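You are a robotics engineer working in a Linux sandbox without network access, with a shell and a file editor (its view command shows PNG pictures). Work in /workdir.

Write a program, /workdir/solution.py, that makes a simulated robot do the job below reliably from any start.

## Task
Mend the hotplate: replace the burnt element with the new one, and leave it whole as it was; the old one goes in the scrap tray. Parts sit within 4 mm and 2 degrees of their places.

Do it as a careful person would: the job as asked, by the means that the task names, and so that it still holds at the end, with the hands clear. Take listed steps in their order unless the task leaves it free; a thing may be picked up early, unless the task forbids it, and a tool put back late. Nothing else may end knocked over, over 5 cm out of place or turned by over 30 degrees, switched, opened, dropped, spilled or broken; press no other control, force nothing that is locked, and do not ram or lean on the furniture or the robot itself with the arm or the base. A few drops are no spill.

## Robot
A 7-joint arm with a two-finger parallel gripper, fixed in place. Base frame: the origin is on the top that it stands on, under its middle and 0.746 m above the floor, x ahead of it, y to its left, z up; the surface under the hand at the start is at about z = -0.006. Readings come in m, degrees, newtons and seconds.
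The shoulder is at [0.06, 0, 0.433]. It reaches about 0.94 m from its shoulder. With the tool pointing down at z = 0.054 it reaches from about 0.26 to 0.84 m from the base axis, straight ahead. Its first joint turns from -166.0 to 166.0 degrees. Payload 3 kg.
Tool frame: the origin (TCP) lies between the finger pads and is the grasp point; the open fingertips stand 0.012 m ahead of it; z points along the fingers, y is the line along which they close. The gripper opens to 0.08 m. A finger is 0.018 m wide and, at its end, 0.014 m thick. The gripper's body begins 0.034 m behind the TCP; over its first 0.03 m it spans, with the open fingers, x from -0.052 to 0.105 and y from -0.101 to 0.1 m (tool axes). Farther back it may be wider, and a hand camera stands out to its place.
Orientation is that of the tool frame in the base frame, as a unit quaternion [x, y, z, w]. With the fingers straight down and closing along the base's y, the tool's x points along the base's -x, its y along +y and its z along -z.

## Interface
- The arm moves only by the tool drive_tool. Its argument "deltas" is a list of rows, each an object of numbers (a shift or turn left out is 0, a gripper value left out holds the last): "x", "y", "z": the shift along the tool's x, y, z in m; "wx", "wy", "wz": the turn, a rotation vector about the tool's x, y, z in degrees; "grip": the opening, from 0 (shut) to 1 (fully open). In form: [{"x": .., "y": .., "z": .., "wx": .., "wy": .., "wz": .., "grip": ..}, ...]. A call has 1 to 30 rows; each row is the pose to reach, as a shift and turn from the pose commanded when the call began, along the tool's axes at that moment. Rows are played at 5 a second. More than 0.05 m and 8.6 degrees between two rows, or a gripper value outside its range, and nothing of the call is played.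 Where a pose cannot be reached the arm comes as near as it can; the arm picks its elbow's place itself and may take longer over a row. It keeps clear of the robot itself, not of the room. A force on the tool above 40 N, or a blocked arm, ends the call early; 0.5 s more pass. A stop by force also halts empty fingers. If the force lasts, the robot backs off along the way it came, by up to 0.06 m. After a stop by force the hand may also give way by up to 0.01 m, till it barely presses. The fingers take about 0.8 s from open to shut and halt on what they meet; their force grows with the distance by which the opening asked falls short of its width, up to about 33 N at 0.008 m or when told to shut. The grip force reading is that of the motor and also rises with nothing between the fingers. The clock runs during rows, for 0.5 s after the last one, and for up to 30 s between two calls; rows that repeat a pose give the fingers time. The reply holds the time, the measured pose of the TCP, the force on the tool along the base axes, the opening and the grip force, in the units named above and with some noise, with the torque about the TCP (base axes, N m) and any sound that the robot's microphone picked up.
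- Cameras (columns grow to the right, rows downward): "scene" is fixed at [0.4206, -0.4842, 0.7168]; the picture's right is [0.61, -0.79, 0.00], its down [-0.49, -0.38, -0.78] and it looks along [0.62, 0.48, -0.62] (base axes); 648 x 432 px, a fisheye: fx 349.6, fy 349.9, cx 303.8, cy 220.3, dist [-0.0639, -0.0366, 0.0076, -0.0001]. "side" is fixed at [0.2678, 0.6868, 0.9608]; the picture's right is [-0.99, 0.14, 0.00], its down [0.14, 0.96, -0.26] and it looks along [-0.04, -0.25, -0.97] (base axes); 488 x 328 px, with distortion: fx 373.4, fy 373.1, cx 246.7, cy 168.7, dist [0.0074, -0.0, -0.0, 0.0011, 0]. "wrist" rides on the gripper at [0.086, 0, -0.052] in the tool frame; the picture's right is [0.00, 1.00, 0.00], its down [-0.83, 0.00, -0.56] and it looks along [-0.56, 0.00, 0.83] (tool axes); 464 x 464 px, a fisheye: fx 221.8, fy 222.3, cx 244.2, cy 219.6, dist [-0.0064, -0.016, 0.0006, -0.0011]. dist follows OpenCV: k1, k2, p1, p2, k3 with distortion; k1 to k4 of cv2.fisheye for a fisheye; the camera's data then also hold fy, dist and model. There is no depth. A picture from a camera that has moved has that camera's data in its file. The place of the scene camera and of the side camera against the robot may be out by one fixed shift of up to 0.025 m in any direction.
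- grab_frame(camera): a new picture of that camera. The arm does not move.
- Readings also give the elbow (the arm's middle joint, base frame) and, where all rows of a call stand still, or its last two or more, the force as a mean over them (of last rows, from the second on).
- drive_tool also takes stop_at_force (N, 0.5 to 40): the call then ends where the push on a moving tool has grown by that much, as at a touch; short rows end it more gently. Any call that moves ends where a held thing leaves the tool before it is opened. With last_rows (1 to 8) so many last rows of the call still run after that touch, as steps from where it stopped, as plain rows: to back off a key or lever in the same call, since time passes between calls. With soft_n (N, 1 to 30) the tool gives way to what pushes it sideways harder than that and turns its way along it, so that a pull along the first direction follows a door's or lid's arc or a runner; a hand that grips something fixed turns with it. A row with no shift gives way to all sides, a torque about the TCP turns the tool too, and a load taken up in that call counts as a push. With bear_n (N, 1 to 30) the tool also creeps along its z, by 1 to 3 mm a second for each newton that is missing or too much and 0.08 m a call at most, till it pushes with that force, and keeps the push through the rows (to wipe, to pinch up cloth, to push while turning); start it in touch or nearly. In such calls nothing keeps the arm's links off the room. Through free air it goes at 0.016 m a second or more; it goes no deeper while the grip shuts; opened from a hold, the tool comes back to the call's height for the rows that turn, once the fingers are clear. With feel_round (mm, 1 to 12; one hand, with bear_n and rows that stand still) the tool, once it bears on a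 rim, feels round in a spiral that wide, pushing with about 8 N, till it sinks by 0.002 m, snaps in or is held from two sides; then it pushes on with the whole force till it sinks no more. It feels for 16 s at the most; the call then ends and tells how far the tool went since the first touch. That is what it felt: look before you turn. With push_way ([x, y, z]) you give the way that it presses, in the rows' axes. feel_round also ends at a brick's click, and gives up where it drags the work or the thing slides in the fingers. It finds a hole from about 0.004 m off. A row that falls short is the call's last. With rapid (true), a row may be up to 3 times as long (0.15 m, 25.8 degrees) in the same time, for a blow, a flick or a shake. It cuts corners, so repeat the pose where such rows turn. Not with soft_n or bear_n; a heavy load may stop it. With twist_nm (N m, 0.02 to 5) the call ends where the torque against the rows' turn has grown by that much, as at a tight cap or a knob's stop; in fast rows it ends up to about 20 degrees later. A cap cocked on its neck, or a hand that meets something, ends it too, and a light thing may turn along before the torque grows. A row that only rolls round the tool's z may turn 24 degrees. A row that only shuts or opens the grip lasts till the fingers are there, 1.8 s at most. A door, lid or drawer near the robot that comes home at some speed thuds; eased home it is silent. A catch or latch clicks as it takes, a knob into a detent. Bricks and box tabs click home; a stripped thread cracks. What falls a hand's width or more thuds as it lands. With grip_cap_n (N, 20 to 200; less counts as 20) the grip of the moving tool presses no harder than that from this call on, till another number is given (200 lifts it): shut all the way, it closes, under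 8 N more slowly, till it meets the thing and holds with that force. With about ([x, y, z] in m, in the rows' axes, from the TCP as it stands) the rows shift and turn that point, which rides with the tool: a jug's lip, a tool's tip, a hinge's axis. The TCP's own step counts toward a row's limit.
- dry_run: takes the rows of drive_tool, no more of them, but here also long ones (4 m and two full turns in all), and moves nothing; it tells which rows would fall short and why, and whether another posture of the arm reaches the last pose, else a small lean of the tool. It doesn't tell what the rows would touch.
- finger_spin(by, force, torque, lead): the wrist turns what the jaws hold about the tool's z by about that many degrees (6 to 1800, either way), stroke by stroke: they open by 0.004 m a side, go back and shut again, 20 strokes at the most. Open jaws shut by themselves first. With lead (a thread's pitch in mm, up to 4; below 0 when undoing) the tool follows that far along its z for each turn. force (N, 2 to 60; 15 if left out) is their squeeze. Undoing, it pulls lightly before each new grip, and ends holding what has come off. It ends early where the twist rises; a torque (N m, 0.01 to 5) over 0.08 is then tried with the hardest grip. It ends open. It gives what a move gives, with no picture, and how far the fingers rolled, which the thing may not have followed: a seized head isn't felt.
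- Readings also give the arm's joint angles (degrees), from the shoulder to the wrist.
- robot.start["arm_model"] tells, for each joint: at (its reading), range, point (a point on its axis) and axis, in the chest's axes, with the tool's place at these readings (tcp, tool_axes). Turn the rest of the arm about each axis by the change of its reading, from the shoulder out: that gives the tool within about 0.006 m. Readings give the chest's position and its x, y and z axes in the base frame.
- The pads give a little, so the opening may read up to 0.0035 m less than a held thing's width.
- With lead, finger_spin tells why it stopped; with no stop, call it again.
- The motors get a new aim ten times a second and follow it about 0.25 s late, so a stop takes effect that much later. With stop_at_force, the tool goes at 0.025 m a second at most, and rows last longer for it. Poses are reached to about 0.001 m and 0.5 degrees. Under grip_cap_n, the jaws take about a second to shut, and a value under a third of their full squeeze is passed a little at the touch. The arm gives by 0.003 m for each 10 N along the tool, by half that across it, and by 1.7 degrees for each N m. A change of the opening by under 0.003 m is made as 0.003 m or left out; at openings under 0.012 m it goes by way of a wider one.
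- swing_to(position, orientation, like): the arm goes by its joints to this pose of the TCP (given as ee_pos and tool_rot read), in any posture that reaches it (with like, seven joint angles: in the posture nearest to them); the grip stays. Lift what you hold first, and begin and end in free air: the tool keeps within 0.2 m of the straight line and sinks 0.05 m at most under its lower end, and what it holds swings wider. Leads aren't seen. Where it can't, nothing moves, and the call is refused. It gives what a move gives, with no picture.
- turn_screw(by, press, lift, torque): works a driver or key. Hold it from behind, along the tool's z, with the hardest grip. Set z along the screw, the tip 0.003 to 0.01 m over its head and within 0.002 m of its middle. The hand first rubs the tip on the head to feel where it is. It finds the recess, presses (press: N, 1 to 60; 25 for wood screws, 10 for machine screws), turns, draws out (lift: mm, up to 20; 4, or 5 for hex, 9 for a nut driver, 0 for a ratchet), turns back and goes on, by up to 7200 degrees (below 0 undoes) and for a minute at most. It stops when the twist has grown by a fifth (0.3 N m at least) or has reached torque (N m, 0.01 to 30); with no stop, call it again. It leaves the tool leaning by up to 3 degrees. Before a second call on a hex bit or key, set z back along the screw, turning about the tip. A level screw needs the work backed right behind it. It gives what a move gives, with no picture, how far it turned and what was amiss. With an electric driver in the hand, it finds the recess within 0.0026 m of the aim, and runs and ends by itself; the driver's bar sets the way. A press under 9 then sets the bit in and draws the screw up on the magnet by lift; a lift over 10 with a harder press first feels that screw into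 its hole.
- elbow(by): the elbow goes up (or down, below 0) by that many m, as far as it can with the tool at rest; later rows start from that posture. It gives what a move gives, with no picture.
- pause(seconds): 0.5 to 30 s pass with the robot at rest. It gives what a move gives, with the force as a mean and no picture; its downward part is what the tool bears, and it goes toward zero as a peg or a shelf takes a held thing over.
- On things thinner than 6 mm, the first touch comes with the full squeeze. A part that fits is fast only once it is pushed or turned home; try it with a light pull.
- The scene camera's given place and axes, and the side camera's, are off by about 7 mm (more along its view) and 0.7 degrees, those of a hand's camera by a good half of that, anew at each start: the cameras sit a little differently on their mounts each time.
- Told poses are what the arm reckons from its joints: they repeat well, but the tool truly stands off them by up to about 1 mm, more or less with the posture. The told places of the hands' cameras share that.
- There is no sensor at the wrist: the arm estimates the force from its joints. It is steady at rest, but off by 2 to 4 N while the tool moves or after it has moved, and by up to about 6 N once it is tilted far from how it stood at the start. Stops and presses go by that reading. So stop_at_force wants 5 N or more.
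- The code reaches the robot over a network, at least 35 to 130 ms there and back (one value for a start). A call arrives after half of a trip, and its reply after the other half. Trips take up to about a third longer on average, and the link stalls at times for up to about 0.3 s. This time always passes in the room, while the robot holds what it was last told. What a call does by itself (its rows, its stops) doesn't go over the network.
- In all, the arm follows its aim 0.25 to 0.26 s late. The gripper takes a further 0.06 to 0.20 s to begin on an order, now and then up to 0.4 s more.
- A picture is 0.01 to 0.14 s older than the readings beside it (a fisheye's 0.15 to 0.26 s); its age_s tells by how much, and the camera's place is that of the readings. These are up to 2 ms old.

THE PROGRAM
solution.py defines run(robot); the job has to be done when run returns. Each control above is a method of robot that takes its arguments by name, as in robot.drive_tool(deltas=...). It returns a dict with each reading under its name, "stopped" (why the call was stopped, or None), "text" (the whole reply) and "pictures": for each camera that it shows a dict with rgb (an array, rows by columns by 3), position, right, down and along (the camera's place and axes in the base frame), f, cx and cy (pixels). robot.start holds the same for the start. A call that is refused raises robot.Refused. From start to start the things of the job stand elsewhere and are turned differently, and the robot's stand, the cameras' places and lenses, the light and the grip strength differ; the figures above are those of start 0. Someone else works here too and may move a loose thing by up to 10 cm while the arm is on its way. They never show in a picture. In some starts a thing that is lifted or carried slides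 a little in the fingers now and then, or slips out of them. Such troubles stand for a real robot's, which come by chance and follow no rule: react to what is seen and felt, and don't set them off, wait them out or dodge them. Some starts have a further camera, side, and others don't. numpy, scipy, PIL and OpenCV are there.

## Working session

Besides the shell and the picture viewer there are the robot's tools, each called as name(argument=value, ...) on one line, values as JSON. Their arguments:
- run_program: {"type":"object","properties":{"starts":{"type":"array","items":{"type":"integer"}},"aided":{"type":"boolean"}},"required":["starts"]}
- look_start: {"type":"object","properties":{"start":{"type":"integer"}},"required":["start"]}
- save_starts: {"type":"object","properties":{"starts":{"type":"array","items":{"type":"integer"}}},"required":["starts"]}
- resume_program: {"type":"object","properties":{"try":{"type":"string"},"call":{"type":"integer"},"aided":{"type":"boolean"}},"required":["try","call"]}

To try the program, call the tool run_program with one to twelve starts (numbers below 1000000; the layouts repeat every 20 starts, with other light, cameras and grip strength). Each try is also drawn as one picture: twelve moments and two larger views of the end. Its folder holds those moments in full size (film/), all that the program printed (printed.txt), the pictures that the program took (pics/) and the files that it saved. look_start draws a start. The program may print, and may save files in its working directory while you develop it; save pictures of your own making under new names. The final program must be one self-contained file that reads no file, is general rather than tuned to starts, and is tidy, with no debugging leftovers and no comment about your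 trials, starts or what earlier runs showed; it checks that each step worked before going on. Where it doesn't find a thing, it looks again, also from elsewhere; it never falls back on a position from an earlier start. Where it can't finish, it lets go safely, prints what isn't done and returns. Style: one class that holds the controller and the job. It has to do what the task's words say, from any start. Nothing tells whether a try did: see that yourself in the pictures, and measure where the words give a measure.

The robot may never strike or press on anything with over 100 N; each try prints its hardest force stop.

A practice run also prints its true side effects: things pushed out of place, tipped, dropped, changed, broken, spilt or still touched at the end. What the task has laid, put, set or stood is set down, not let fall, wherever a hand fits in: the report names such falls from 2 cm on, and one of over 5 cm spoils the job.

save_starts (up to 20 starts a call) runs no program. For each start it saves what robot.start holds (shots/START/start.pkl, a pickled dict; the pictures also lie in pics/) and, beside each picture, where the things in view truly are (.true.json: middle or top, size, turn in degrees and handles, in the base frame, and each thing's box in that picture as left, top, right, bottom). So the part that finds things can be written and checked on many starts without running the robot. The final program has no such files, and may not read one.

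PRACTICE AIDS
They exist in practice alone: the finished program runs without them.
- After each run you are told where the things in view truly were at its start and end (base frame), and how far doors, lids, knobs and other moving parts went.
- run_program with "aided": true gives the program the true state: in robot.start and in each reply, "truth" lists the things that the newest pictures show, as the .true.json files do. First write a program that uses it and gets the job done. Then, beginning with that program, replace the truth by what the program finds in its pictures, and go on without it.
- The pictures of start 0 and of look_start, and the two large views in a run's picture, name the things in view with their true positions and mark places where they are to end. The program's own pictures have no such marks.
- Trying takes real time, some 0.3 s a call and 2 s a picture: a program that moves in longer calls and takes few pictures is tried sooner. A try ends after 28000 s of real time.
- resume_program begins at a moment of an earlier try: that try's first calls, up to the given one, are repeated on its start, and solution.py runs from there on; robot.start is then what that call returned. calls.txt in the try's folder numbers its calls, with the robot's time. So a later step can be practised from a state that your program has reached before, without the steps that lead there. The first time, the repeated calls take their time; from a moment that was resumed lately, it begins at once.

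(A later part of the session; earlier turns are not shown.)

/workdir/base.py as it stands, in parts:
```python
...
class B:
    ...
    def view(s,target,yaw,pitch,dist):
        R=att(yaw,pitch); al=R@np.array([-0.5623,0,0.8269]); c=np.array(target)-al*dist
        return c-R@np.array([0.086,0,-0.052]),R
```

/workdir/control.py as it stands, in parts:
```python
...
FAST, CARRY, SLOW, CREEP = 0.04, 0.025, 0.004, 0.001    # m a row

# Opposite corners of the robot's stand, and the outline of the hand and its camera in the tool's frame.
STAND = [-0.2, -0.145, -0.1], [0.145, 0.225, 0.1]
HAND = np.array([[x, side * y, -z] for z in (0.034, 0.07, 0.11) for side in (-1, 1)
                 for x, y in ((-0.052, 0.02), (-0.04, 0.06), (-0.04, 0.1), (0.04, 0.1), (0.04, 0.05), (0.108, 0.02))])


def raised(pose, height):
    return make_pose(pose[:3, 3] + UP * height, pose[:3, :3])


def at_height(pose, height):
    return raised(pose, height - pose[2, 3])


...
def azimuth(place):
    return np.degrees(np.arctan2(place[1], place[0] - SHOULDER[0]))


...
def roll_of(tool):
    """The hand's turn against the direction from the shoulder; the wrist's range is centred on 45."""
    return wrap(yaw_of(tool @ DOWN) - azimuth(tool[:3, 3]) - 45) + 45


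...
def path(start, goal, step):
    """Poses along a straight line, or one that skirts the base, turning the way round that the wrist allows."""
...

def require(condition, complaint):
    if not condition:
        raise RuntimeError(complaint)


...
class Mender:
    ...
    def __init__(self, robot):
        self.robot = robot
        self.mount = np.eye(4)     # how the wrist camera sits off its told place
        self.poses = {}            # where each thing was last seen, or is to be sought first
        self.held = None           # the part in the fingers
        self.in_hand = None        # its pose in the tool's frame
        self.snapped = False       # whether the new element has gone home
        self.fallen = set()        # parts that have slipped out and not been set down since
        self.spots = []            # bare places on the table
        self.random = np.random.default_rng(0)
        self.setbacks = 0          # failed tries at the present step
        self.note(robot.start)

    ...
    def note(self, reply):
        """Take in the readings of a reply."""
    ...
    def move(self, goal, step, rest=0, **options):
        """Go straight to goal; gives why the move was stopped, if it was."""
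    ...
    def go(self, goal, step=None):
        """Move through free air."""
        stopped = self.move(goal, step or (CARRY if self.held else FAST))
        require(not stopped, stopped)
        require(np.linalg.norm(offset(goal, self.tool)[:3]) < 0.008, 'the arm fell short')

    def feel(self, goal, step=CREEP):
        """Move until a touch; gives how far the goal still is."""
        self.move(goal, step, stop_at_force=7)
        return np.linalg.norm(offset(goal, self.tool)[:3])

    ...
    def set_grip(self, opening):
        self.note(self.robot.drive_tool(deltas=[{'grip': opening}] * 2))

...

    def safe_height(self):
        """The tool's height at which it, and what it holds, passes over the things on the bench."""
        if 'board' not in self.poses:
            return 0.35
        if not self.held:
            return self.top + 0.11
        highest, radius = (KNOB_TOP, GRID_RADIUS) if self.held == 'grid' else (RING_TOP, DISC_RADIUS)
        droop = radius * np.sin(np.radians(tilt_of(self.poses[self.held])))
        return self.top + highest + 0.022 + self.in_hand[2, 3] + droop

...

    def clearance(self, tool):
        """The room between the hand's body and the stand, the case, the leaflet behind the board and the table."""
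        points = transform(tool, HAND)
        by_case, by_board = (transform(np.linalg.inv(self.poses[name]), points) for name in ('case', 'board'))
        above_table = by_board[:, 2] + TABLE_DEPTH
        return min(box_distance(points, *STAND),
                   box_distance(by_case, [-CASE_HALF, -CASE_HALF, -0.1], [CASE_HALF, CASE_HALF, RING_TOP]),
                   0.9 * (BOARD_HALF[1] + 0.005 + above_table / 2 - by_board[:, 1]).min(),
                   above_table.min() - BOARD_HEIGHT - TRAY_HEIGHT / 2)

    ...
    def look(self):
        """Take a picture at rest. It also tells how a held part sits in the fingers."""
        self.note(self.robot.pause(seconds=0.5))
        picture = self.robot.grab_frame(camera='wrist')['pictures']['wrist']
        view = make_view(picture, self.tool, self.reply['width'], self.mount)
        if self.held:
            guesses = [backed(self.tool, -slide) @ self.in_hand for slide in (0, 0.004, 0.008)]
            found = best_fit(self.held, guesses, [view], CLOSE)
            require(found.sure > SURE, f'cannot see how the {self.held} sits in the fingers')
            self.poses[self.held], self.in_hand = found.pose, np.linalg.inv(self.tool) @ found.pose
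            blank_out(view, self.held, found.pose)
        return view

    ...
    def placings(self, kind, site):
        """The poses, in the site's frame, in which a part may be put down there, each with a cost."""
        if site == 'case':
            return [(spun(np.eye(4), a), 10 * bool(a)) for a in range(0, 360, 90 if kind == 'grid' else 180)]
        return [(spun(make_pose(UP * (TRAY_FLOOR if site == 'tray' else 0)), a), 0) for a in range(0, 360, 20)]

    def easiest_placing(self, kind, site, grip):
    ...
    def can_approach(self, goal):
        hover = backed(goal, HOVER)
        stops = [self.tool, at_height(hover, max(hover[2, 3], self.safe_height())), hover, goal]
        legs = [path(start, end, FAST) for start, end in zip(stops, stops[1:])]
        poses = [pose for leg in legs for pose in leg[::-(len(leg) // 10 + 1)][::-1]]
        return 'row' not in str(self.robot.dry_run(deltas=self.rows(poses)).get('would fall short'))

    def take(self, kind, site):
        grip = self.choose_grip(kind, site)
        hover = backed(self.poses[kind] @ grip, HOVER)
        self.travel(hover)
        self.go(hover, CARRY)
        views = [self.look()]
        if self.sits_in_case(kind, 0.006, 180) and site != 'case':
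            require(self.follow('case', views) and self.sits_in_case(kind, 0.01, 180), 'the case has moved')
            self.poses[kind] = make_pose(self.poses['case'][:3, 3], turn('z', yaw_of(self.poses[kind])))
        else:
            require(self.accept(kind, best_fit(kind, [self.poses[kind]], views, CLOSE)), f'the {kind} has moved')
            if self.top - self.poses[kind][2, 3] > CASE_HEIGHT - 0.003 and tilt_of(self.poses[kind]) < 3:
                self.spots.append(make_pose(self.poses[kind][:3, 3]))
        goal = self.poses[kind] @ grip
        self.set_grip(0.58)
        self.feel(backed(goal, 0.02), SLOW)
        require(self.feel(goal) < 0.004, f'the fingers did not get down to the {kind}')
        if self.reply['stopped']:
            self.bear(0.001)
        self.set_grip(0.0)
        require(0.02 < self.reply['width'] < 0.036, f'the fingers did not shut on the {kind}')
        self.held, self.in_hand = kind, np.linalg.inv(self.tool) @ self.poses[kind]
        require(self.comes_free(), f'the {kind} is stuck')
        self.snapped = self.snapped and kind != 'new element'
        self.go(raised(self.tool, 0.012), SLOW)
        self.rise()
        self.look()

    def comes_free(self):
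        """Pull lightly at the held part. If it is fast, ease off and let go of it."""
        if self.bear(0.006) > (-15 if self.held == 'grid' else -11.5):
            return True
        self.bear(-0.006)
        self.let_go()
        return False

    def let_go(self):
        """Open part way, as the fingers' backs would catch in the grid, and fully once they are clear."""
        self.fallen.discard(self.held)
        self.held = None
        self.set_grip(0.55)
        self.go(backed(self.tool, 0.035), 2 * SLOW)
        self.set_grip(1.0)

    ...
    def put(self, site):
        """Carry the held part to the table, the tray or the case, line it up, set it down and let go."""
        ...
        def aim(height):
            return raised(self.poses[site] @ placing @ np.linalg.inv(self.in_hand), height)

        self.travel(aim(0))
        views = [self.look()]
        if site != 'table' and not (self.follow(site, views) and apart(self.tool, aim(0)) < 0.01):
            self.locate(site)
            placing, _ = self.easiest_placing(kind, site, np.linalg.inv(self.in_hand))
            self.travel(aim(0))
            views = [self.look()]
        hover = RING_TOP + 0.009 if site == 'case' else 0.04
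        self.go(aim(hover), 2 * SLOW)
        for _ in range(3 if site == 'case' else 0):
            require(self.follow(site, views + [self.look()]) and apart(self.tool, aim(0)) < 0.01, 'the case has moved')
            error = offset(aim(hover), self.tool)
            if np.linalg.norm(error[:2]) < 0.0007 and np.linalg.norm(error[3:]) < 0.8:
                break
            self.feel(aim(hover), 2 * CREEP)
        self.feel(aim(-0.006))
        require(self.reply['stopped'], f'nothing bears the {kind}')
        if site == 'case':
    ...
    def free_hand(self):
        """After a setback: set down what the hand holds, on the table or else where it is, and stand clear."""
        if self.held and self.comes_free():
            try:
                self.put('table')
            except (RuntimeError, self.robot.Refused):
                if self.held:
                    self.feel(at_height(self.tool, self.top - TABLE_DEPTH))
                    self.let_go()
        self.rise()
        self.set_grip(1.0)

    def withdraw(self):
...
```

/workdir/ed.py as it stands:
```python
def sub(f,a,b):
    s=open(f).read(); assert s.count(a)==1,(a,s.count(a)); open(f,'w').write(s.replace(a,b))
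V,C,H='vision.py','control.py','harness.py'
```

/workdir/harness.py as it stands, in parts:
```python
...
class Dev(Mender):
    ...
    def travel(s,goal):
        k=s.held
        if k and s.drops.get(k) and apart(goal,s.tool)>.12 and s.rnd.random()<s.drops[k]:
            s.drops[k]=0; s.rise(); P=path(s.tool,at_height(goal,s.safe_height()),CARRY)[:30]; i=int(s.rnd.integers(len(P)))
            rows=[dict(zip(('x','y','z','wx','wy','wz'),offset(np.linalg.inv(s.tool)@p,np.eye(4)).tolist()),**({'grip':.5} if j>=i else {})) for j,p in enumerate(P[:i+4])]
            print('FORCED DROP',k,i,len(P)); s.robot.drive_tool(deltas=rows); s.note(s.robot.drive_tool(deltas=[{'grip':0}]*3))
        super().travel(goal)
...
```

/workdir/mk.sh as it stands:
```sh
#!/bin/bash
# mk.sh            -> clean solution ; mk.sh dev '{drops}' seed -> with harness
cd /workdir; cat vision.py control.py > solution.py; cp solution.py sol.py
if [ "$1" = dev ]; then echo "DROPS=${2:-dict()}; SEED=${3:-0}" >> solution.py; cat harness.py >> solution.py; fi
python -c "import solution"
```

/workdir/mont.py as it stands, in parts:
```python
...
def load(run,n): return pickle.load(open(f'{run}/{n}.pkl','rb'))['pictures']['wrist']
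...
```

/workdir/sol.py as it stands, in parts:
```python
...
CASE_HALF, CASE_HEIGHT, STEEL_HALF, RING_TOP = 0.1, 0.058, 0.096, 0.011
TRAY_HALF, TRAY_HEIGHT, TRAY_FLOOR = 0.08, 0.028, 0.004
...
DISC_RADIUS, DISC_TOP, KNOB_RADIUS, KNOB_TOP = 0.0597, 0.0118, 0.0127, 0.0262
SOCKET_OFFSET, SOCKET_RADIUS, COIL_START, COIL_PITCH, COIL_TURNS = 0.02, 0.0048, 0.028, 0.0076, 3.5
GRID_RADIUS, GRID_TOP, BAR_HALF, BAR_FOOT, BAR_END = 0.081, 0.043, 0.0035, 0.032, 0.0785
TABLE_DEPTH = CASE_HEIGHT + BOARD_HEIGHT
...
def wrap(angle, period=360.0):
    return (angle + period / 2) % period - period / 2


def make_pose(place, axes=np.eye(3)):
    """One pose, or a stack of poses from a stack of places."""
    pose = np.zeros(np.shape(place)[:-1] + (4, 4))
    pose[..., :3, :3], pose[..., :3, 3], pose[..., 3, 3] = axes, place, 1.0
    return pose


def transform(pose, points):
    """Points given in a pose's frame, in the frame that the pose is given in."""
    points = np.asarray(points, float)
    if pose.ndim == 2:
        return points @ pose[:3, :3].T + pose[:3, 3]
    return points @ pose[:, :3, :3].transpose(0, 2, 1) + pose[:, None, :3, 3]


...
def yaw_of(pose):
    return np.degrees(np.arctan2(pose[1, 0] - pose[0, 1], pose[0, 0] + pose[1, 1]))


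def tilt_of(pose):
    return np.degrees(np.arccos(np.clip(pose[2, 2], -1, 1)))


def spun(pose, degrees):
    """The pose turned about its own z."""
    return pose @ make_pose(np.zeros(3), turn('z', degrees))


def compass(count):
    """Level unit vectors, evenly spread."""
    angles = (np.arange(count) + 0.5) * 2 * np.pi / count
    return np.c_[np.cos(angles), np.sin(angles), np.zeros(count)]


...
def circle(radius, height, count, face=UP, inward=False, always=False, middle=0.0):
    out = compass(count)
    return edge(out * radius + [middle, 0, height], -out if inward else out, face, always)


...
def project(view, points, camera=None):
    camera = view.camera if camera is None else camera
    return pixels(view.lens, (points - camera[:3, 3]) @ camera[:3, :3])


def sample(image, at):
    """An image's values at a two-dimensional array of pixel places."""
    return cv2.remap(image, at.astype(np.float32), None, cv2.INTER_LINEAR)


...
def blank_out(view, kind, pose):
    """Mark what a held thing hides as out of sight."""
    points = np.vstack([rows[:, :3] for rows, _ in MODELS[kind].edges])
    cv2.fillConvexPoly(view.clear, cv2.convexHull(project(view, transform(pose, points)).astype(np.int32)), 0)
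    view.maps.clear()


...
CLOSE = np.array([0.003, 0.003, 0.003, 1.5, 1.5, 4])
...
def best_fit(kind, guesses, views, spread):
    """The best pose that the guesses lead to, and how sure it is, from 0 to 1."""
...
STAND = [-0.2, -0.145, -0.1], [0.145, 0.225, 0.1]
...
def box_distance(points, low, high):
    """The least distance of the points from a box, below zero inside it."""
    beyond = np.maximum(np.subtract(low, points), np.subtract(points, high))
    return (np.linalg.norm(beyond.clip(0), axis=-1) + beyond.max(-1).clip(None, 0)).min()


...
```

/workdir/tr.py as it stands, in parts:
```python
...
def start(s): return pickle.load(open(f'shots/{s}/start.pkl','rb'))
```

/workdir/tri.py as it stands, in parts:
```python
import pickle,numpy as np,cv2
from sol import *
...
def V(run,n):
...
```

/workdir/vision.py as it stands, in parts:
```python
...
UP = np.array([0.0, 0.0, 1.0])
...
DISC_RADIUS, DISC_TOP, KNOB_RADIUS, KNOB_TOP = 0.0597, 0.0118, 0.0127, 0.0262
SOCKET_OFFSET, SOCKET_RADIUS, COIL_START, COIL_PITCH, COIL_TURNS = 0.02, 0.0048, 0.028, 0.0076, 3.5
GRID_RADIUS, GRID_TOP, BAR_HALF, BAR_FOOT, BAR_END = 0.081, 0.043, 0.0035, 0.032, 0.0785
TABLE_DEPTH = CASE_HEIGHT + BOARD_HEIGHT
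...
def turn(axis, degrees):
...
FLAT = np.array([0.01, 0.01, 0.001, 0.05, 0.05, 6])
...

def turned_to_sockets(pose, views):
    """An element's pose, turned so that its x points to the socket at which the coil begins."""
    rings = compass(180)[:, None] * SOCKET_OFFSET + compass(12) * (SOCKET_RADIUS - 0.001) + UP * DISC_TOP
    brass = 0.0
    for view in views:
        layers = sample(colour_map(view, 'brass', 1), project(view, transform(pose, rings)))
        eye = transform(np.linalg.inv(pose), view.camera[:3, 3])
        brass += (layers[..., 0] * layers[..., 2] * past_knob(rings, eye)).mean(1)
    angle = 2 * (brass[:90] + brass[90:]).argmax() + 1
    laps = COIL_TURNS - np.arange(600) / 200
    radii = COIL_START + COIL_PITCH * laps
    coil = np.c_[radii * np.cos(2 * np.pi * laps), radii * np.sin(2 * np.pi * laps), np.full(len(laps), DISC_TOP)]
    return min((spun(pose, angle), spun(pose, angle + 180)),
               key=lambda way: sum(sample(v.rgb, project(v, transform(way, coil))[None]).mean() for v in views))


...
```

save_starts(starts=[209,229,249,269,289,309,329,349,202,222,242,207,227,247,210,230,214,234,203,223])

```text
shots/209: start.pkl, pics/000_scene.true.json, pics/000_wrist.true.json, pics/000_side.true.json
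shots/229: start.pkl, pics/000_scene.true.json, pics/000_wrist.true.json, pics/000_side.true.json
shots/249: start.pkl, pics/000_scene.true.json, pics/000_wrist.true.json, pics/000_side.true.json
shots/269: start.pkl, pics/000_scene.true.json, pics/000_wrist.true.json, pics/000_side.true.json
shots/289: start.pkl, pics/000_scene.true.json, pics/000_wrist.true.json, pics/000_side.true.json
shots/309: start.pkl, pics/000_scene.true.json, pics/000_wrist.true.json, pics/000_side.true.json
shots/329: start.pkl, pics/000_scene.true.json, pics/000_wrist.true.json, pics/000_side.true.json
shots/349: start.pkl, pics/000_scene.true.json, pics/000_wrist.true.json, pics/000_side.true.json
shots/202: start.pkl, pics/000_scene.true.json, pics/000_wrist.true.json, pics/000_side.true.json
shots/222: start.pkl, pics/000_scene.true.json, pics/000_wrist.true.json, pics/000_side.true.json
shots/242: start.pkl, pics/000_scene.true.json, pics/000_wrist.true.json, pics/000_side.true.json
shots/207: start.pkl, pics/000_scene.true.json, pics/000_wrist.true.json, pics/000_side.true.json
shots/227: start.pkl, pics/000_scene.true.json, pics/000_wrist.true.json, pics/000_side.true.json
shots/247: start.pkl, pics/000_scene.true.json, pics/000_wrist.true.json, pics/000_side.true.json
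shots/210: start.pkl, pics/000_scene.true.json, pics/000_wrist.true.json, pics/000_side.true.json
shots/230: start.pkl, pics/000_scene.true.json, pics/000_wrist.true.json, pics/000_side.true.json
shots/214: start.pkl, pics/000_scene.true.json, pics/000_wrist.true.json, pics/000_side.true.json
shots/234: start.pkl, pics/000_scene.true.json, pics/000_wrist.true.json, pics/000_side.true.json
shots/203: start.pkl, pics/000_scene.true.json, pics/000_wrist.true.json, pics/000_side.true.json
shots/223: start.pkl, pics/000_scene.true.json, pics/000_wrist.true.json, pics/000_side.true.json
```

```bash
cd /workdir && cat > lay.py <<'E'
import json,glob,numpy as np,sys
from sol import *
lo=int(sys.argv[1])
for s in sorted((int(p.split('/')[-1]) for p in glob.glob('/workdir/shots/*')),key=lambda s:(s%20,s)):
    if s<lo: continue
    T={}
    for f in glob.glob(f'/workdir/shots/{s}/**/*.true.json',recursive=True):
        j=json.load(open(f)); j=j if isinstance(j,list) else j.get('things',j)
        for t in j: T[t['name']]=t
    g=lambda k:(np.round(T[k].get('centre',T[k].get('top')),3).tolist()[:2] if k in T else None)
    tr,ne=g('scrap tray') or g('hotplate scrap'),g('new element')
    d=lambda p:None if p is None else round(box_distance(np.array([p+[0]]),*STAND)*1e3)
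    print(s,tr,d(tr),ne,d(ne))
E
python lay.py 200; python - <<'E'
import pickle,numpy as np,cv2
from sol import *
ims=[]
for s in (209,229,202,207,210,214,203,223):
    st=pickle.load(open(f'shots/{s}/start.pkl','rb')); best=None
    for c in ('scene','side'):
        p=st['pictures'].get(c)
        if p is None: continue
        cam=make_pose(p['position'],np.c_[p['right'],p['down'],p['along']]); v=Record(lens=p,camera=cam)
        q=project(v,np.array([0.1,.03,.1])); h,w=p['rgb'].shape[:2]; d=np.linalg.norm((q-[w/2,h/2])/[w,h])
        if best is None or d<best[0]: best=(d,v,p)
    _,v,p=best; im=p['rgb'].copy()
    C=np.array([[-.2,-.145,.1],[.147,-.145,.1],[.147,.217,.1],[-.2,.217,.1],[-.2,-.145,.1]])
    for a,b in zip(C,C[1:]):
        for q in project(v,np.linspace(a,b,15)): cv2.circle(im,(int(q[0]),int(q[1])),1,(0,255,0),-1)
    ims.append(cv2.resize(im,(390,260),interpolation=cv2.INTER_AREA))
cv2.imwrite('pics/m.png',np.vstack([np.hstack(ims[:4]),np.hstack(ims[4:])])[...,::-1])
E
```

```text
202 [0.149, 0.299] 74 [0.647, 0.306] 508
222 [0.149, 0.299] 74 [0.647, 0.306] 508
242 [0.149, 0.299] 74 [0.647, 0.306] 508
203 [0.684, 0.284] 542 [0.36, -0.059] 215
223 [0.684, 0.284] 542 [0.36, -0.059] 215
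207 [0.343, 0.627] 448 [-0.005, 0.361] 136
227 [0.343, 0.627] 448 [-0.005, 0.361] 136
247 [0.686, 0.201] 541 [0.252, 0.259] 112
209 [-0.004, 0.302] 77 [0.285, 0.749] 542
229 [0.221, 0.117] 76 [0.741, 0.229] 596
249 [0.221, 0.117] 76 [0.741, 0.229] 596
269 [0.156, 0.262] 39 [0.676, 0.374] 552
289 [-0.004, 0.302] 77 [0.285, 0.749] 542
309 [-0.004, 0.302] 77 [0.285, 0.749] 542
329 [0.156, 0.262] 39 [0.677, 0.373] 552
349 [-0.004, 0.302] 77 [0.285, 0.749] 542
210 [0.596, -0.376] 507 [0.18, -0.235] 97
230 [0.737, 0.107] 592 [0.321, 0.247] 177
214 [0.305, 0.221] 160 [0.77, 0.062] 625
234 [0.305, 0.221] 160 [0.77, 0.062] 625
```

View /workdir/pics/m.png

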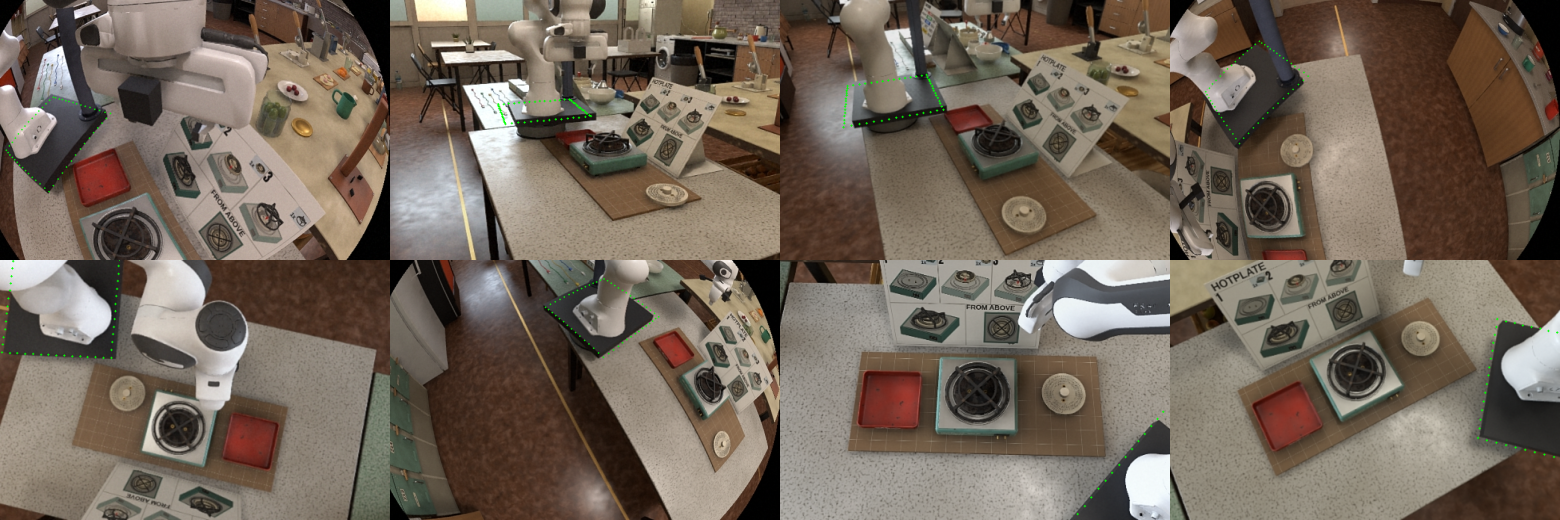

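```bash
cd /workdir && cat > rect.py <<'E'
from tri import *
import sys
def rect(v,pose,N=400,R=.066):
    g=np.linspace(-R,R,N); X,Y=np.meshgrid(g,-g); P=np.dstack([X,Y,np.full(X.shape,DISC_TOP)])
    return sample(v.rgb,project(v,transform(pose,P)))
if __name__=='__main__':
    top=[];bot=[]
    for a in sys.argv[1:]:
        r,n=a.split(':'); v,d=V(r,int(n)); pose=d['poses']['new element']
        if not d['held']: pose=best_fit('new element',[pose],[v],CLOSE).pose
        im=(rect(v,pose)*190).clip(0,255).astype(np.uint8); f=lambda x,y:(int((x/.066+1)*199.5*16),int((1-y/.066)*199.5*16))
        for x,rad in ((0,DISC_RADIUS),(.02,SOCKET_RADIUS),(-.02,SOCKET_RADIUS)):
            for c in compass(24 if rad<.01 else 90): cv2.circle(im,f(x+c[0]*rad,c[1]*rad),8,(255,0,0),-1,cv2.LINE_AA,4)
        top.append(im); bot.append(cv2.resize(d['pictures']['wrist']['rgb'][110:390,104:384],(400,400),interpolation=cv2.INTER_CUBIC))
    cv2.imwrite('pics/m.png',np.vstack([np.hstack(top),np.hstack(bot)])[...,::-1])
E
python rect.py 023_start1008:25 023_start1008:26 023_start1008:28
```

```text
(no output)
```

View /workdir/pics/m.png

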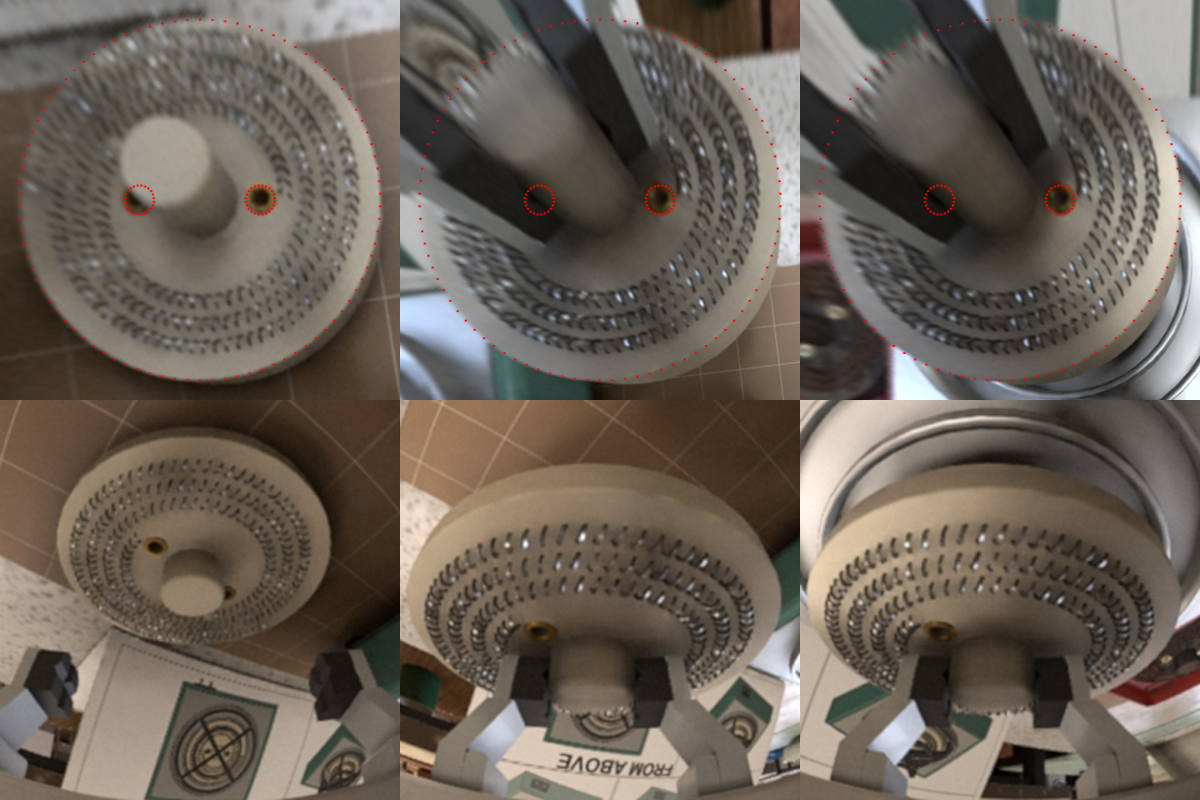

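```bash
cd /workdir && cat > coil0.py <<'E'
from tri import *
import glob,re
from multiprocessing import Pool
def one(f):
    run=f.split('/')[1]; L=open(f).read().splitlines(); out=[]; n=0; prev=''
    for i,l in enumerate(L):
        if l.startswith('look'):
            n=int(l.split()[1])
            if 'new element err' in l:
                v,d=V(run,n); out.append((run,n,'h',d['poses']['new element'],d['T']['new element']['yaw'],d['T']['hotplate case']['yaw'],yaw_of(d['poses']['case'])))
        elif 'accept new element True' in l and any('shut' in x for x in L[i+1:i+4]) and not 'approach' in L[i+1]:
            v,d=V(run,n); p=best_fit('new element',[d['poses']['new element']],[v],CLOSE).pose
            out.append((run,n,'a',p,d['T']['new element']['yaw'],0,0))
    return out
if __name__=='__main__':
    F=sorted(glob.glob('runs/01[6-9]*/log.txt')+glob.glob('runs/02[13-9]*/log.txt'))
    with Pool() as P: D=sum(P.map(one,F),[])
    pickle.dump(D,open('coil.pkl','wb')); print(len(D),sum(d[2]=='a' for d in D))
E
OMP_NUM_THREADS=1 python coil0.py; cat > coil1.py <<'E'
from tri import *
D=pickle.load(open('coil.pkl','rb'))
laps=np.linspace(0,3.5,5000); r=COIL_START+COIL_PITCH*laps; th=2*np.pi*laps; s=(COIL_START+r)/2*th
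C=np.c_[r*np.cos(th),r*np.sin(th),np.full(len(r),DISC_TOP)]
ps=np.linspace(.002,.006,4000); E=np.exp(-2j*np.pi*s[None]/ps[:,None]); ns=np.linspace(40,120,2000); E2=np.exp(-1j*th[None]*ns[:,None]); A=0;B=0; strips=[]
for run,n,k,p,*_ in [d for d in D if d[2]=='a'][:60]:
    v,d=V(run,n); at=project(v,transform(p,C))[None]; g=np.log(sample(v.rgb,at)[0].mean(1)+.05); g=(g-cv2.blur(g[:,None],(1,40))[:,0])*sample(v.clear,at)[0]
    a=abs(E@g)/len(g); A=A+a; B=B+abs(E2@g)/len(g); strips.append((round(ps[a.argmax()]*1e3,3),round(a.max()*1e3)))
print(ps[A.argmax()],A.max(),np.median(A),ns[B.argmax()],B.max()); print([(float(a),b) for a,b in strips[:30]])
E
python coil1.py
```

```text
296 118
0.003728432108027007 0.7195302336315893 0.18079220353887104 56.208104052026016 0.3750953349009342
[(5.557, 4), (3.697, 18), (5.437, 4), (3.695, 17), (5.74, 8), (3.842, 31), (5.634, 5), (3.73, 18), (5.456, 4), (3.728, 21), (3.897, 6), (3.718, 23), (3.784, 17), (3.894, 21), (5.742, 3), (3.723, 22), (5.028, 2), (3.839, 10), (3.918, 9), (5.67, 8), (3.725, 10), (5.901, 6), (3.692, 30), (6.0, 6), (3.695, 29), (4.309, 10), (3.73, 27), (3.394, 16), (3.728, 34), (4.195, 6)]
```

```bash
cd /workdir && cat > coil2.py <<'E'
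from tri import *
D=pickle.load(open('coil.pkl','rb'))
th=np.linspace(0,2*np.pi,1440,endpoint=False); r=np.linspace(.024,.06,130)
C=np.dstack([r[:,None]*np.cos(th),r[:,None]*np.sin(th),np.full((130,1440),DISC_TOP)]); ims=[]; close=[]
for e in [d for d in D if d[2]=='a']:
    run,n,k,p,ty=e[:5]; v,d=V(run,n)
    if np.linalg.norm(d['tool'][:3,3]-p[:3,3])>.085 or tilt_of(p)>3: continue
    close.append(e)
    if len(ims)<7 and len(close)%4==1:
        p=spun(p,wrap(ty-yaw_of(p))); at=project(v,transform(p,C)); im=(sample(v.rgb,at)*190).clip(0,255).astype(np.uint8); cv2.putText(im,run,(0,10),0,.4,(255,0,0)); ims.append(im)
print(len(close)); pickle.dump(close,open('close.pkl','wb'))
cv2.imwrite('pics/m.png',np.vstack(ims)[...,::-1])
E
python coil2.py
```

```text
77
```

View /workdir/pics/m.png

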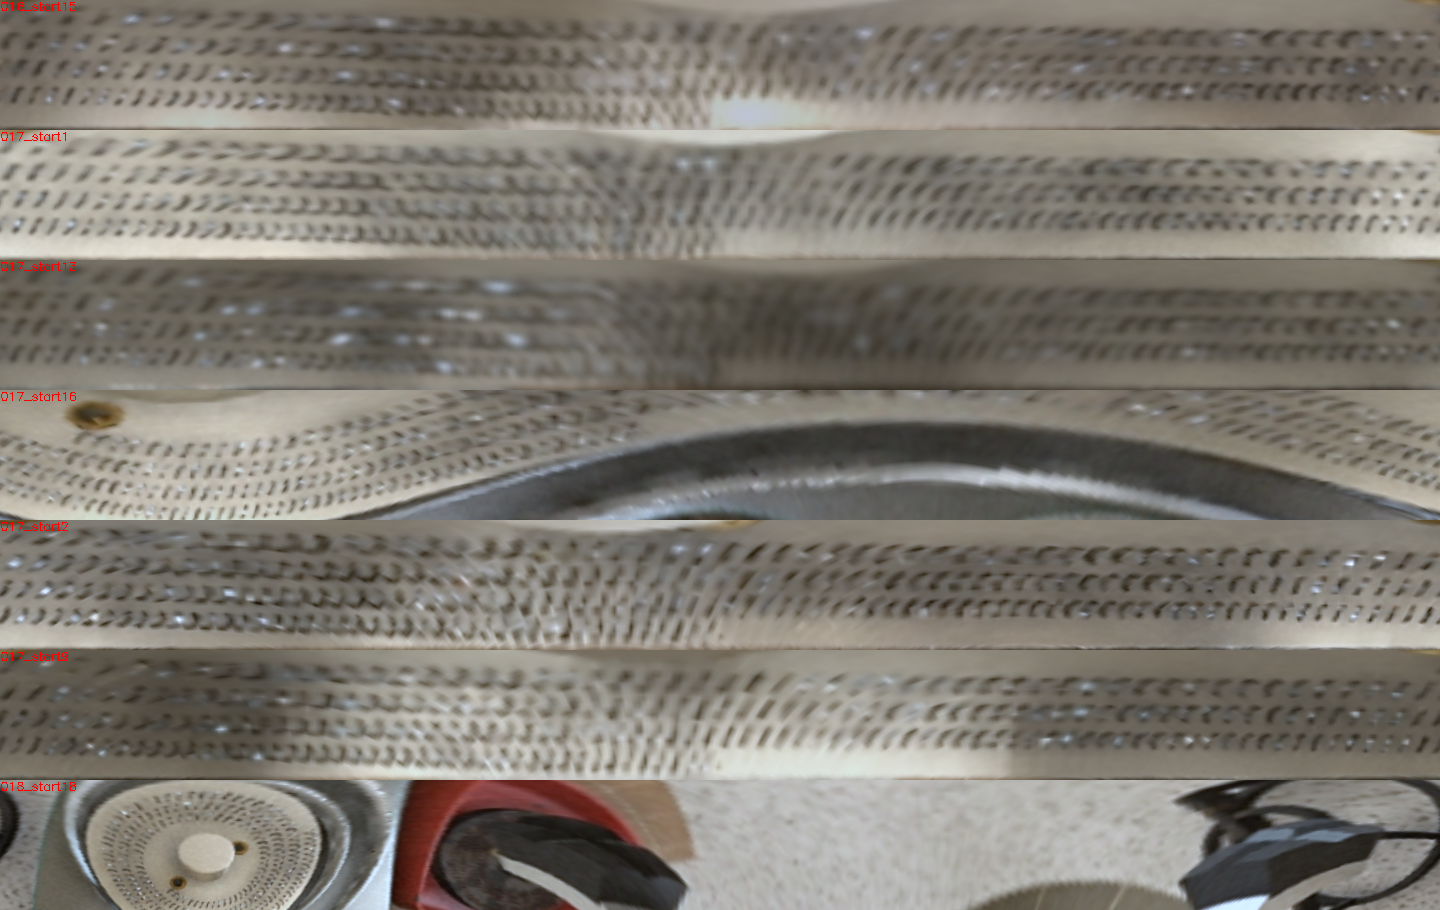

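```bash
cd /workdir && cat > coil3.py <<'E'
from tri import *
from scipy.optimize import minimize
D=pickle.load(open('coil.pkl','rb'))
H=[]
for e in D:
    run,n,k,p,ty=e[:5]
    if k!='h' or tilt_of(p)>3 or abs(wrap(ty-yaw_of(p)))>4: continue
    v,d=V(run,n); v.g=np.log(v.rgb.mean(2)+.05); H.append((v,p,ty,run,n,d))
print(len(H))
laps=np.linspace(0,3.5,3000); th=2*np.pi*laps
def sig(v,p,r0,pitch,h):
    r=r0+pitch*laps; at=project(v,transform(p,np.c_[r*np.cos(th),r*np.sin(th),np.full(len(r),DISC_TOP+h)]))[None]
    g=sample(v.g,at)[0]; return (g-cv2.blur(g[:,None],(1,25))[:,0]).clip(-1,.15)*sample(v.clear,at)[0]
if __name__=='__main__':
  for h in (0,.001,.002):
    G=np.array([sig(v,p,COIL_START,COIL_PITCH,h) for v,p,*_ in H[::3]]); best=[]
    for b in np.arange(4,9,.05):
        F=abs(np.fft.fft(G*np.exp(-2j*np.pi*b*laps**2),48000,axis=1)).mean(0)[:8000]; F[:1500]=0
        best.append((F.max(),F.argmax()/48000*2999/3.5,b))
    print(h,max(best))
  _,a,b=max(best)
  def amp(x):
    G=np.array([sig(v,p,x[0]*1e-3,x[1]*1e-3,x[2]*1e-3) for v,p,*_ in H[::2]]); return G@np.exp(-2j*np.pi*(x[3]*laps+x[4]*laps**2))
  x0=np.array([28,7.6,1,a,b]); r=minimize(lambda x:-abs(amp(x)).mean(),x0,method='Nelder-Mead',options=dict(initial_simplex=np.vstack([x0,x0+np.diag([.5,.2,.5,.1,.03])]),maxfev=400)); print(r.x,r.fun)
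  z=amp(r.x); print(np.c_[[wrap(yaw_of(p)-ty) for v,p,ty,*_ in H[::2]],np.angle(z,deg=True),abs(z)].round(1)[::3].tolist())
E
python coil3.py
```

```text
168
0 (np.float64(51.42162447468504), np.float64(42.700047619047616), np.float64(6.249999999999992))
0.001 (np.float64(55.273718724273024), np.float64(44.538720238095244), np.float64(6.299999999999992))
0.002 (np.float64(64.42880078408525), np.float64(46.73441666666667), np.float64(6.249999999999992))
[30.38375083  7.35235771  1.16251331 46.62385101  6.27033847] -158.69339471908975
[[-0.7, 108.2, 73.3], [-0.8, 130.9, 210.2], [1.0, -153.2, 152.3], [-0.1, 153.8, 177.6], [-1.3, 125.4, 93.7], [-0.2, 160.6, 201.9], [-0.4, -150.6, 214.8], [-0.2, -158.2, 204.2], [-0.8, 144.6, 133.6], [0.2, 148.8, 138.0], [0.3, -145.2, 201.6], [2.0, -111.0, 158.6], [-0.7, 107.4, 217.8], [0.4, -172.8, 190.1], [-1.9, 80.8, 125.2], [1.2, -134.8, 140.7], [0.9, -140.7, 154.3], [1.8, -84.7, 79.3], [0.1, -167.8, 208.5], [-0.1, 144.4, 101.5], [0.4, -163.7, 175.3], [0.3, -148.5, 233.0], [0.2, -178.4, 206.0], [0.7, -130.4, 135.6], [0.1, -167.4, 190.6], [0.0, 133.9, 88.9], [0.7, -155.8, 206.2], [0.1, 128.1, 63.6]]
```

```bash
cd /workdir && cat > coil4.py <<'E'
from coil3 import *
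A=[]
for e in pickle.load(open('close.pkl','rb')):
    run,n,k,p,ty=e[:5]; v,d=V(run,n)
    if abs(wrap(ty-yaw_of(p)))<3 and np.linalg.norm(np.array(d['T']['new element']['centre'])[:2]-p[:2,3])<.004: v.g=np.log(v.rgb.mean(2)+.05); A.append((v,p,ty,run,n,d))
print(len(A))
laps=np.linspace(0,3.5,2000); th=2*np.pi*laps; psi=np.radians([40,65,90,115,140])[:,None]
def Z(x,S,hand):
    r0,pitch,rho,top,a,b=x; r=(r0+pitch*laps+rho*np.cos(psi))*1e-3; P=np.dstack([r*np.cos(th),r*np.sin(th),DISC_TOP+(top+rho*(np.sin(psi)-1))*1e-3+0*r]); out=[]
    E=np.exp(-1j*(2*np.pi*(a*laps+b*laps**2)-hand*psi))
    for v,p,*_ in S:
        at=project(v,transform(p,P)); g=sample(v.g,at); g=(g-cv2.blur(g,(17,1))).clip(-1,.15)*sample(v.clear,at); out.append((g*E).mean())
    return np.array(out)*1e3
if __name__=='__main__':
  for hand in (1,-1):
    S=H[::6]+A[::3]; x0=np.array([29.5,7.45,2.2,1.6,46.62,6.27])
    r=minimize(lambda x:-abs(Z(x,S,hand)).mean(),x0,method='Nelder-Mead',options=dict(initial_simplex=np.vstack([x0,x0+np.diag([-.7,.2,.5,.5,.1,.03])]),maxfev=500)); print(hand,r.x,r.fun)
    for S in (H,A):
        z=Z(r.x,S,hand); e=np.array([wrap(yaw_of(p)-ty) for v,p,ty,*_ in S]); c=np.angle((z*np.exp(-1j*np.radians(68*e))).sum()); res=e-np.angle(z*np.exp(-1j*c),deg=True)/68
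        print('  phase',np.degrees(c).round(),'before',e.std().round(2),abs(e).max().round(1),'after',res.std().round(2),abs(res).max().round(1),'amp',np.percentile(abs(z),[0,10,50]).round())
E
python coil4.py
```

```text
168
67
1 [28.52102045  7.39260269  2.29299295  2.05499049 46.64126712  6.26783074] -40.60114966753292
  phase 176.0 before 0.78 2.5 after 0.38 1.0 amp [ 6. 20. 34.]
  phase 176.0 before 0.66 1.9 after 0.33 0.9 amp [ 0. 38. 51.]
-1 [30.2572812   7.3639778  -0.23839202  1.27026006 46.63494746  6.26799155] -47.64253181621814
  phase 68.0 before 0.78 2.5 after 0.43 1.1 amp [10. 25. 44.]
  phase 63.0 before 0.66 1.9 after 0.51 3.3 amp [ 3. 41. 54.]
```

```bash
cd /workdir && cp control.py control_v2.py && cp vision.py vision_v2.py && python - <<'E'
from ed import *
sub(V,"""SOCKET_OFFSET, SOCKET_RADIUS, COIL_START, COIL_PITCH, COIL_TURNS = 0.02, 0.0048, 0.028, 0.0076, 3.5
""","""SOCKET_OFFSET, SOCKET_RADIUS = 0.02, 0.0048
COIL_START, COIL_END, COIL_TURNS, WINDINGS, WINDING_RADIUS = 0.028, 0.05435, 3.5, 240, 0.0022
""")
sub(V,'''def turned_to_sockets(pose, views):''','''def coil_wire(winding_radius):
    """Points along an element's wire, which winds evenly round a spiral on the disc's top."""
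    radii, angles = np.linspace([COIL_START, 0], [COIL_END, 2 * np.pi * COIL_TURNS], 16 * WINDINGS).T
    twist = 2 * np.pi * WINDINGS * (radii ** 2 - COIL_START ** 2) / (COIL_END ** 2 - COIL_START ** 2)
    radii = radii + winding_radius * np.cos(twist)
    return np.c_[radii * np.cos(angles), radii * np.sin(angles), DISC_TOP + winding_radius * np.sin(twist)]


def turned_to_windings(pose, view):
    """The new element's pose, turned a little so that its windings lie on the dark strokes in a close view."""
    wire = coil_wire(WINDING_RADIUS)
    poses = np.array([spun(pose, angle) for angle in np.linspace(-3, 3, 61)])
    at = project(view, transform(poses, wire[wire[:, 2] > DISC_TOP + 0.6 * WINDING_RADIUS]))
    light = np.log(view.rgb.mean(2) + 0.05)
    strokes = (light - cv2.blur(light, (11, 11))).clip(-0.6, 0.15) * view.clear
    return poses[sample(strokes, at).mean(1).argmin()]


def turned_to_sockets(pose, views):''')
sub(V,"""    laps = COIL_TURNS - np.arange(600) / 200
    radii = COIL_START + COIL_PITCH * laps
    coil = np.c_[radii * np.cos(2 * np.pi * laps), radii * np.sin(2 * np.pi * laps), np.full(len(laps), DISC_TOP)]
""","""    coil = coil_wire(0)
    coil = coil[round(len(coil) * (COIL_TURNS % 1) / COIL_TURNS):]
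""")
E
./mk.sh; cat > coil5.py <<'E'
from tri import *
D=pickle.load(open('coil.pkl','rb')); R=[]; bad=0; n2=0
for e in D:
    run,n,k,p,ty=e[:5]
    if k!='h' or tilt_of(p)>3 or abs(wrap(ty-yaw_of(p)))>4: continue
    v,d=V(run,n); q=turned_to_windings(p,v); R.append((wrap(yaw_of(p)-ty),wrap(yaw_of(q)-ty)))
    if abs(R[-1][1])>.9: print(run,n,np.round(R[-1],1))
R=np.array(R); print(R.mean(0),R.std(0),abs(R).max(0))
import glob,re
for f in sorted(glob.glob('runs/01[6-9]*/log.txt')+glob.glob('runs/02[13-9]*/log.txt')):
    run=f.split('/')[1]; L=open(f).read().splitlines()
    for i,l in enumerate(L):
        if l.startswith('look'): n=int(l.split()[1])
        elif 'accept new element True' in l and 'approach' in L[i+1]:
            (v1,_),(v2,d)=V(run,n-1),V(run,n); t=d['T']['new element']
            if t['tilt']>1: continue
            p=best_fit('new element',[make_pose(np.array(t['centre'])-UP*.0135,turn('z',t['yaw']+50))],[v1,v2],FLAT).pose
            e=wrap(yaw_of(turned_to_sockets(p,[v1,v2]))-t['yaw']); n2+=1
            if abs(e)>10: print('flip',run,n,e)
print(n2)
E
python coil5.py
```

```text
017_start13 29 [1.1 1.1]
017_start17 31 [-0.4 -1. ]
017_start17 32 [-0.3 -1. ]
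018_start29 34 [-0.  1.]
[0.26270578 0.03353911] [0.77697143 0.41378186] [2.45813503 1.12950783]
27
```

```bash
cd /workdir && python - <<'E'
from ed import *
sub(C,'''# Opposite corners of the robot's stand, and the outline of the hand and its camera in the tool's frame.
STAND = [-0.2, -0.145, -0.1], [0.145, 0.225, 0.1]
HAND = np.array([[x, side * y, -z] for z in (0.034, 0.07, 0.11) for side in (-1, 1)
                 for x, y in ((-0.052, 0.02), (-0.04, 0.06), (-0.04, 0.1), (0.04, 0.1), (0.04, 0.05), (0.108, 0.02))])
''','''# Opposite corners of the robot's stand, whose plate reaches out over the table.
STAND = [-0.2, -0.147, -0.1], [0.147, 0.22, 0.1]

# The outline of the hand and its camera, in the tool's frame.
HALF_HAND = (-0.052, 0), (-0.052, 0.02), (-0.04, 0.06), (-0.04, 0.1), (0.04, 0.1), (0.04, 0.04), (0.108, 0.02), (0.108, 0)
HAND = np.array([[x, side * y, -z] for z in (0.034, 0.055, 0.08, 0.11) for side in (-1, 1)
                 for x, y in np.linspace(HALF_HAND[:-1], HALF_HAND[1:], 4, endpoint=False).reshape(-1, 2)])
''')
sub(C,'''def require(condition, complaint):''','''def sidestep(part):
    """The level shift that lets an element at this pose pass the stand's plate on its way up or down."""
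    away = (part[:3, 3] - np.clip(part[:3, 3], *STAND)) * [1, 1, 0]
    return away * max(0, (DISC_RADIUS + 0.015) / (np.linalg.norm(away) + 1e-9) - 1)


def require(condition, complaint):''')
a=open(C).read(); i=a.index("    def safe_height(self):"); j=a.index("    def clearance(self, tool):")
a=a[:i]+'''    def safe_height(self, goal):
        """The tool's height at which it, and what it holds, passes over all that is on the way to goal."""
        if 'board' not in self.poses:
            return 0.35
        if not self.held:
            return self.top + 0.11
        highest, radius = (KNOB_TOP, GRID_RADIUS) if self.held == 'grid' else (RING_TOP, DISC_RADIUS)
        by_stand = box_distance(np.linspace(self.tool[:3, 3], goal[:3, 3]) * [1, 1, 0], *STAND) < radius + 0.03
        droop = radius * (np.sin(np.radians(tilt_of(self.poses[self.held]))) if self.sure_of_hold else 1)
        return (STAND[1][2] if by_stand else self.top + highest) + 0.022 + self.in_hand[2, 3] + droop

    def hoist(self, goal, step):
        """Move up or down. A held element goes round the stand's plate where that is in its way."""
        shift = sidestep(self.poses[self.held]) if self.held else np.zeros(3)
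        if shift.any() and min(self.tool[2, 3], goal[2, 3]) < STAND[1][2] + KNOB_TOP + 0.01:
            self.go(make_pose(shift) @ self.tool, SLOW)
            self.go(make_pose(shift) @ goal, step)
        self.go(goal, step)

    def rise(self, goal):
        for _ in range(3):
            if self.tool[2, 3] < self.safe_height(goal) - 0.004:
                self.hoist(at_height(self.tool, self.safe_height(goal)), CARRY / 2)

    def travel(self, goal):
        """Go up and across, to end above goal."""
        self.rise(goal)
        above = at_height(goal, max(goal[2, 3], self.safe_height(goal)))
        self.go(above)
        if self.is_twisted():
            self.untwist()
            self.go(above)

    def is_twisted(self):
        joints = self.reply['joint angles']
        return abs(joints[2]) > 30 or abs(joints[4]) > 70

    def untwist(self):
        """Bring the elbow and the wrist back in line with the hand, before either can flip over."""
        self.move(raised(self.tool, 0.05), CARRY)
        joints, place = self.reply['joint angles'], self.reply['ee_pos']
        bend = joints[5] * float(np.cos(np.radians(joints[4])))
        in_line = [float(azimuth(place)), joints[1], 0, joints[3], 0, bend, -float(roll_of(self.tool))]
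        with suppress(self.robot.Refused):
            self.note(self.robot.swing_to(position=place, orientation=self.reply['tool_rot'], like=in_line))

'''+a[j:]
open(C,'w').write(a)
sub(C,"""        self.in_hand = None        # its pose in the tool's frame
""","""        self.in_hand = None        # its pose in the tool's frame
        self.sure_of_hold = True   # false while a setback may have tipped it in the fingers
""")
sub(C,"""            self.poses[self.held], self.in_hand = found.pose, np.linalg.inv(self.tool) @ found.pose
            blank_out(view, self.held, found.pose)
""","""            pose = turned_to_windings(found.pose, view) if self.held == 'new element' else found.pose
            self.poses[self.held], self.in_hand, self.sure_of_hold = pose, np.linalg.inv(self.tool) @ pose, True
            blank_out(view, self.held, pose)
""")
sub(C,"max(hover[2, 3], self.safe_height())","max(hover[2, 3], self.safe_height(hover))")
sub(C,"""        self.held, self.in_hand = kind, np.linalg.inv(self.tool) @ self.poses[kind]
""","""        self.held, self.in_hand, self.sure_of_hold = kind, np.linalg.inv(self.tool) @ self.poses[kind], True
""")
sub(C,"""        self.go(raised(self.tool, 0.012), SLOW)
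        self.rise()
""","""        self.go(raised(self.tool, TRAY_HEIGHT), SLOW)
        self.rise(self.tool)
""")
sub(C,"""        if self.held and self.comes_free():
            try:
                self.put('table')
            except (RuntimeError, self.robot.Refused):
                if self.held:
                    self.feel(at_height(self.tool, self.top - TABLE_DEPTH))
                    self.let_go()
        self.rise()
        self.set_grip(1.0)
""","""        self.sure_of_hold = False
        if self.held and self.comes_free():
            try:
                self.stand_clear()
                self.put('table')
            except (RuntimeError, self.robot.Refused):
                if self.held:
                    self.feel(at_height(self.tool, self.top - TABLE_DEPTH))
                    self.let_go()
        self.stand_clear()
        self.set_grip(1.0)

    def stand_clear(self):
        with suppress(RuntimeError):
            self.rise(self.tool)
        if self.is_twisted():
            self.untwist()
""")
sub(C,"""        self.go(aim(hover), 2 * SLOW)
""","""        self.hoist(aim(hover), 2 * SLOW)
""")
sub(C,"""        return [(spun(make_pose(UP * (TRAY_FLOOR if site == 'tray' else 0)), a), 0) for a in range(0, 360, 20)]
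""","""        off_stand = np.clip(sidestep(self.poses[site]) @ self.poses[site][:3, :3], -0.008, 0.008)
        place = make_pose(off_stand + UP * (TRAY_FLOOR if site == 'tray' else 0))
        return [(spun(place, angle), 0) for angle in range(0, 360, 20)]
""")
sub(H,"s.rise(); P=path(s.tool,at_height(goal,s.safe_height()),CARRY)","s.rise(goal); P=path(s.tool,at_height(goal,s.safe_height(goal)),CARRY)")
E
grep -n "safe_height\|rise(" control.py harness.py | cut -c1-140; grep -h "passed its limit" runs/023_start1009/*.txt | head
```

```text
control.py:194:    def safe_height(self, goal):
control.py:213:    def rise(self, goal):
control.py:215:            if self.tool[2, 3] < self.safe_height(goal) - 0.004:
control.py:216:                self.hoist(at_height(self.tool, self.safe_height(goal)), CARRY / 2)
control.py:220:        self.rise(goal)
control.py:221:        above = at_height(goal, max(goal[2, 3], self.safe_height(goal)))
control.py:402:        stops = [self.tool, at_height(hover, max(hover[2, 3], self.safe_height(hover))), hover, goal]
control.py:432:        self.rise(self.tool)
control.py:528:            self.rise(self.tool)
harness.py:60:            s.drops[k]=0; s.rise(goal); P=path(s.tool,at_height(goal,s.safe_height(goal)),CARRY)[:30]; i=int(s.rnd.integers(le
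  STOP 348.7 stopped in row 20: the force on the tool passed its limit at 40 N (the read [0.164, 0.2788, 0.033]
  STOP 450.1 stopped in row 7: the force on the tool passed its limit at 40 N (the readi [0.152, 0.2575, 0.0833]
```

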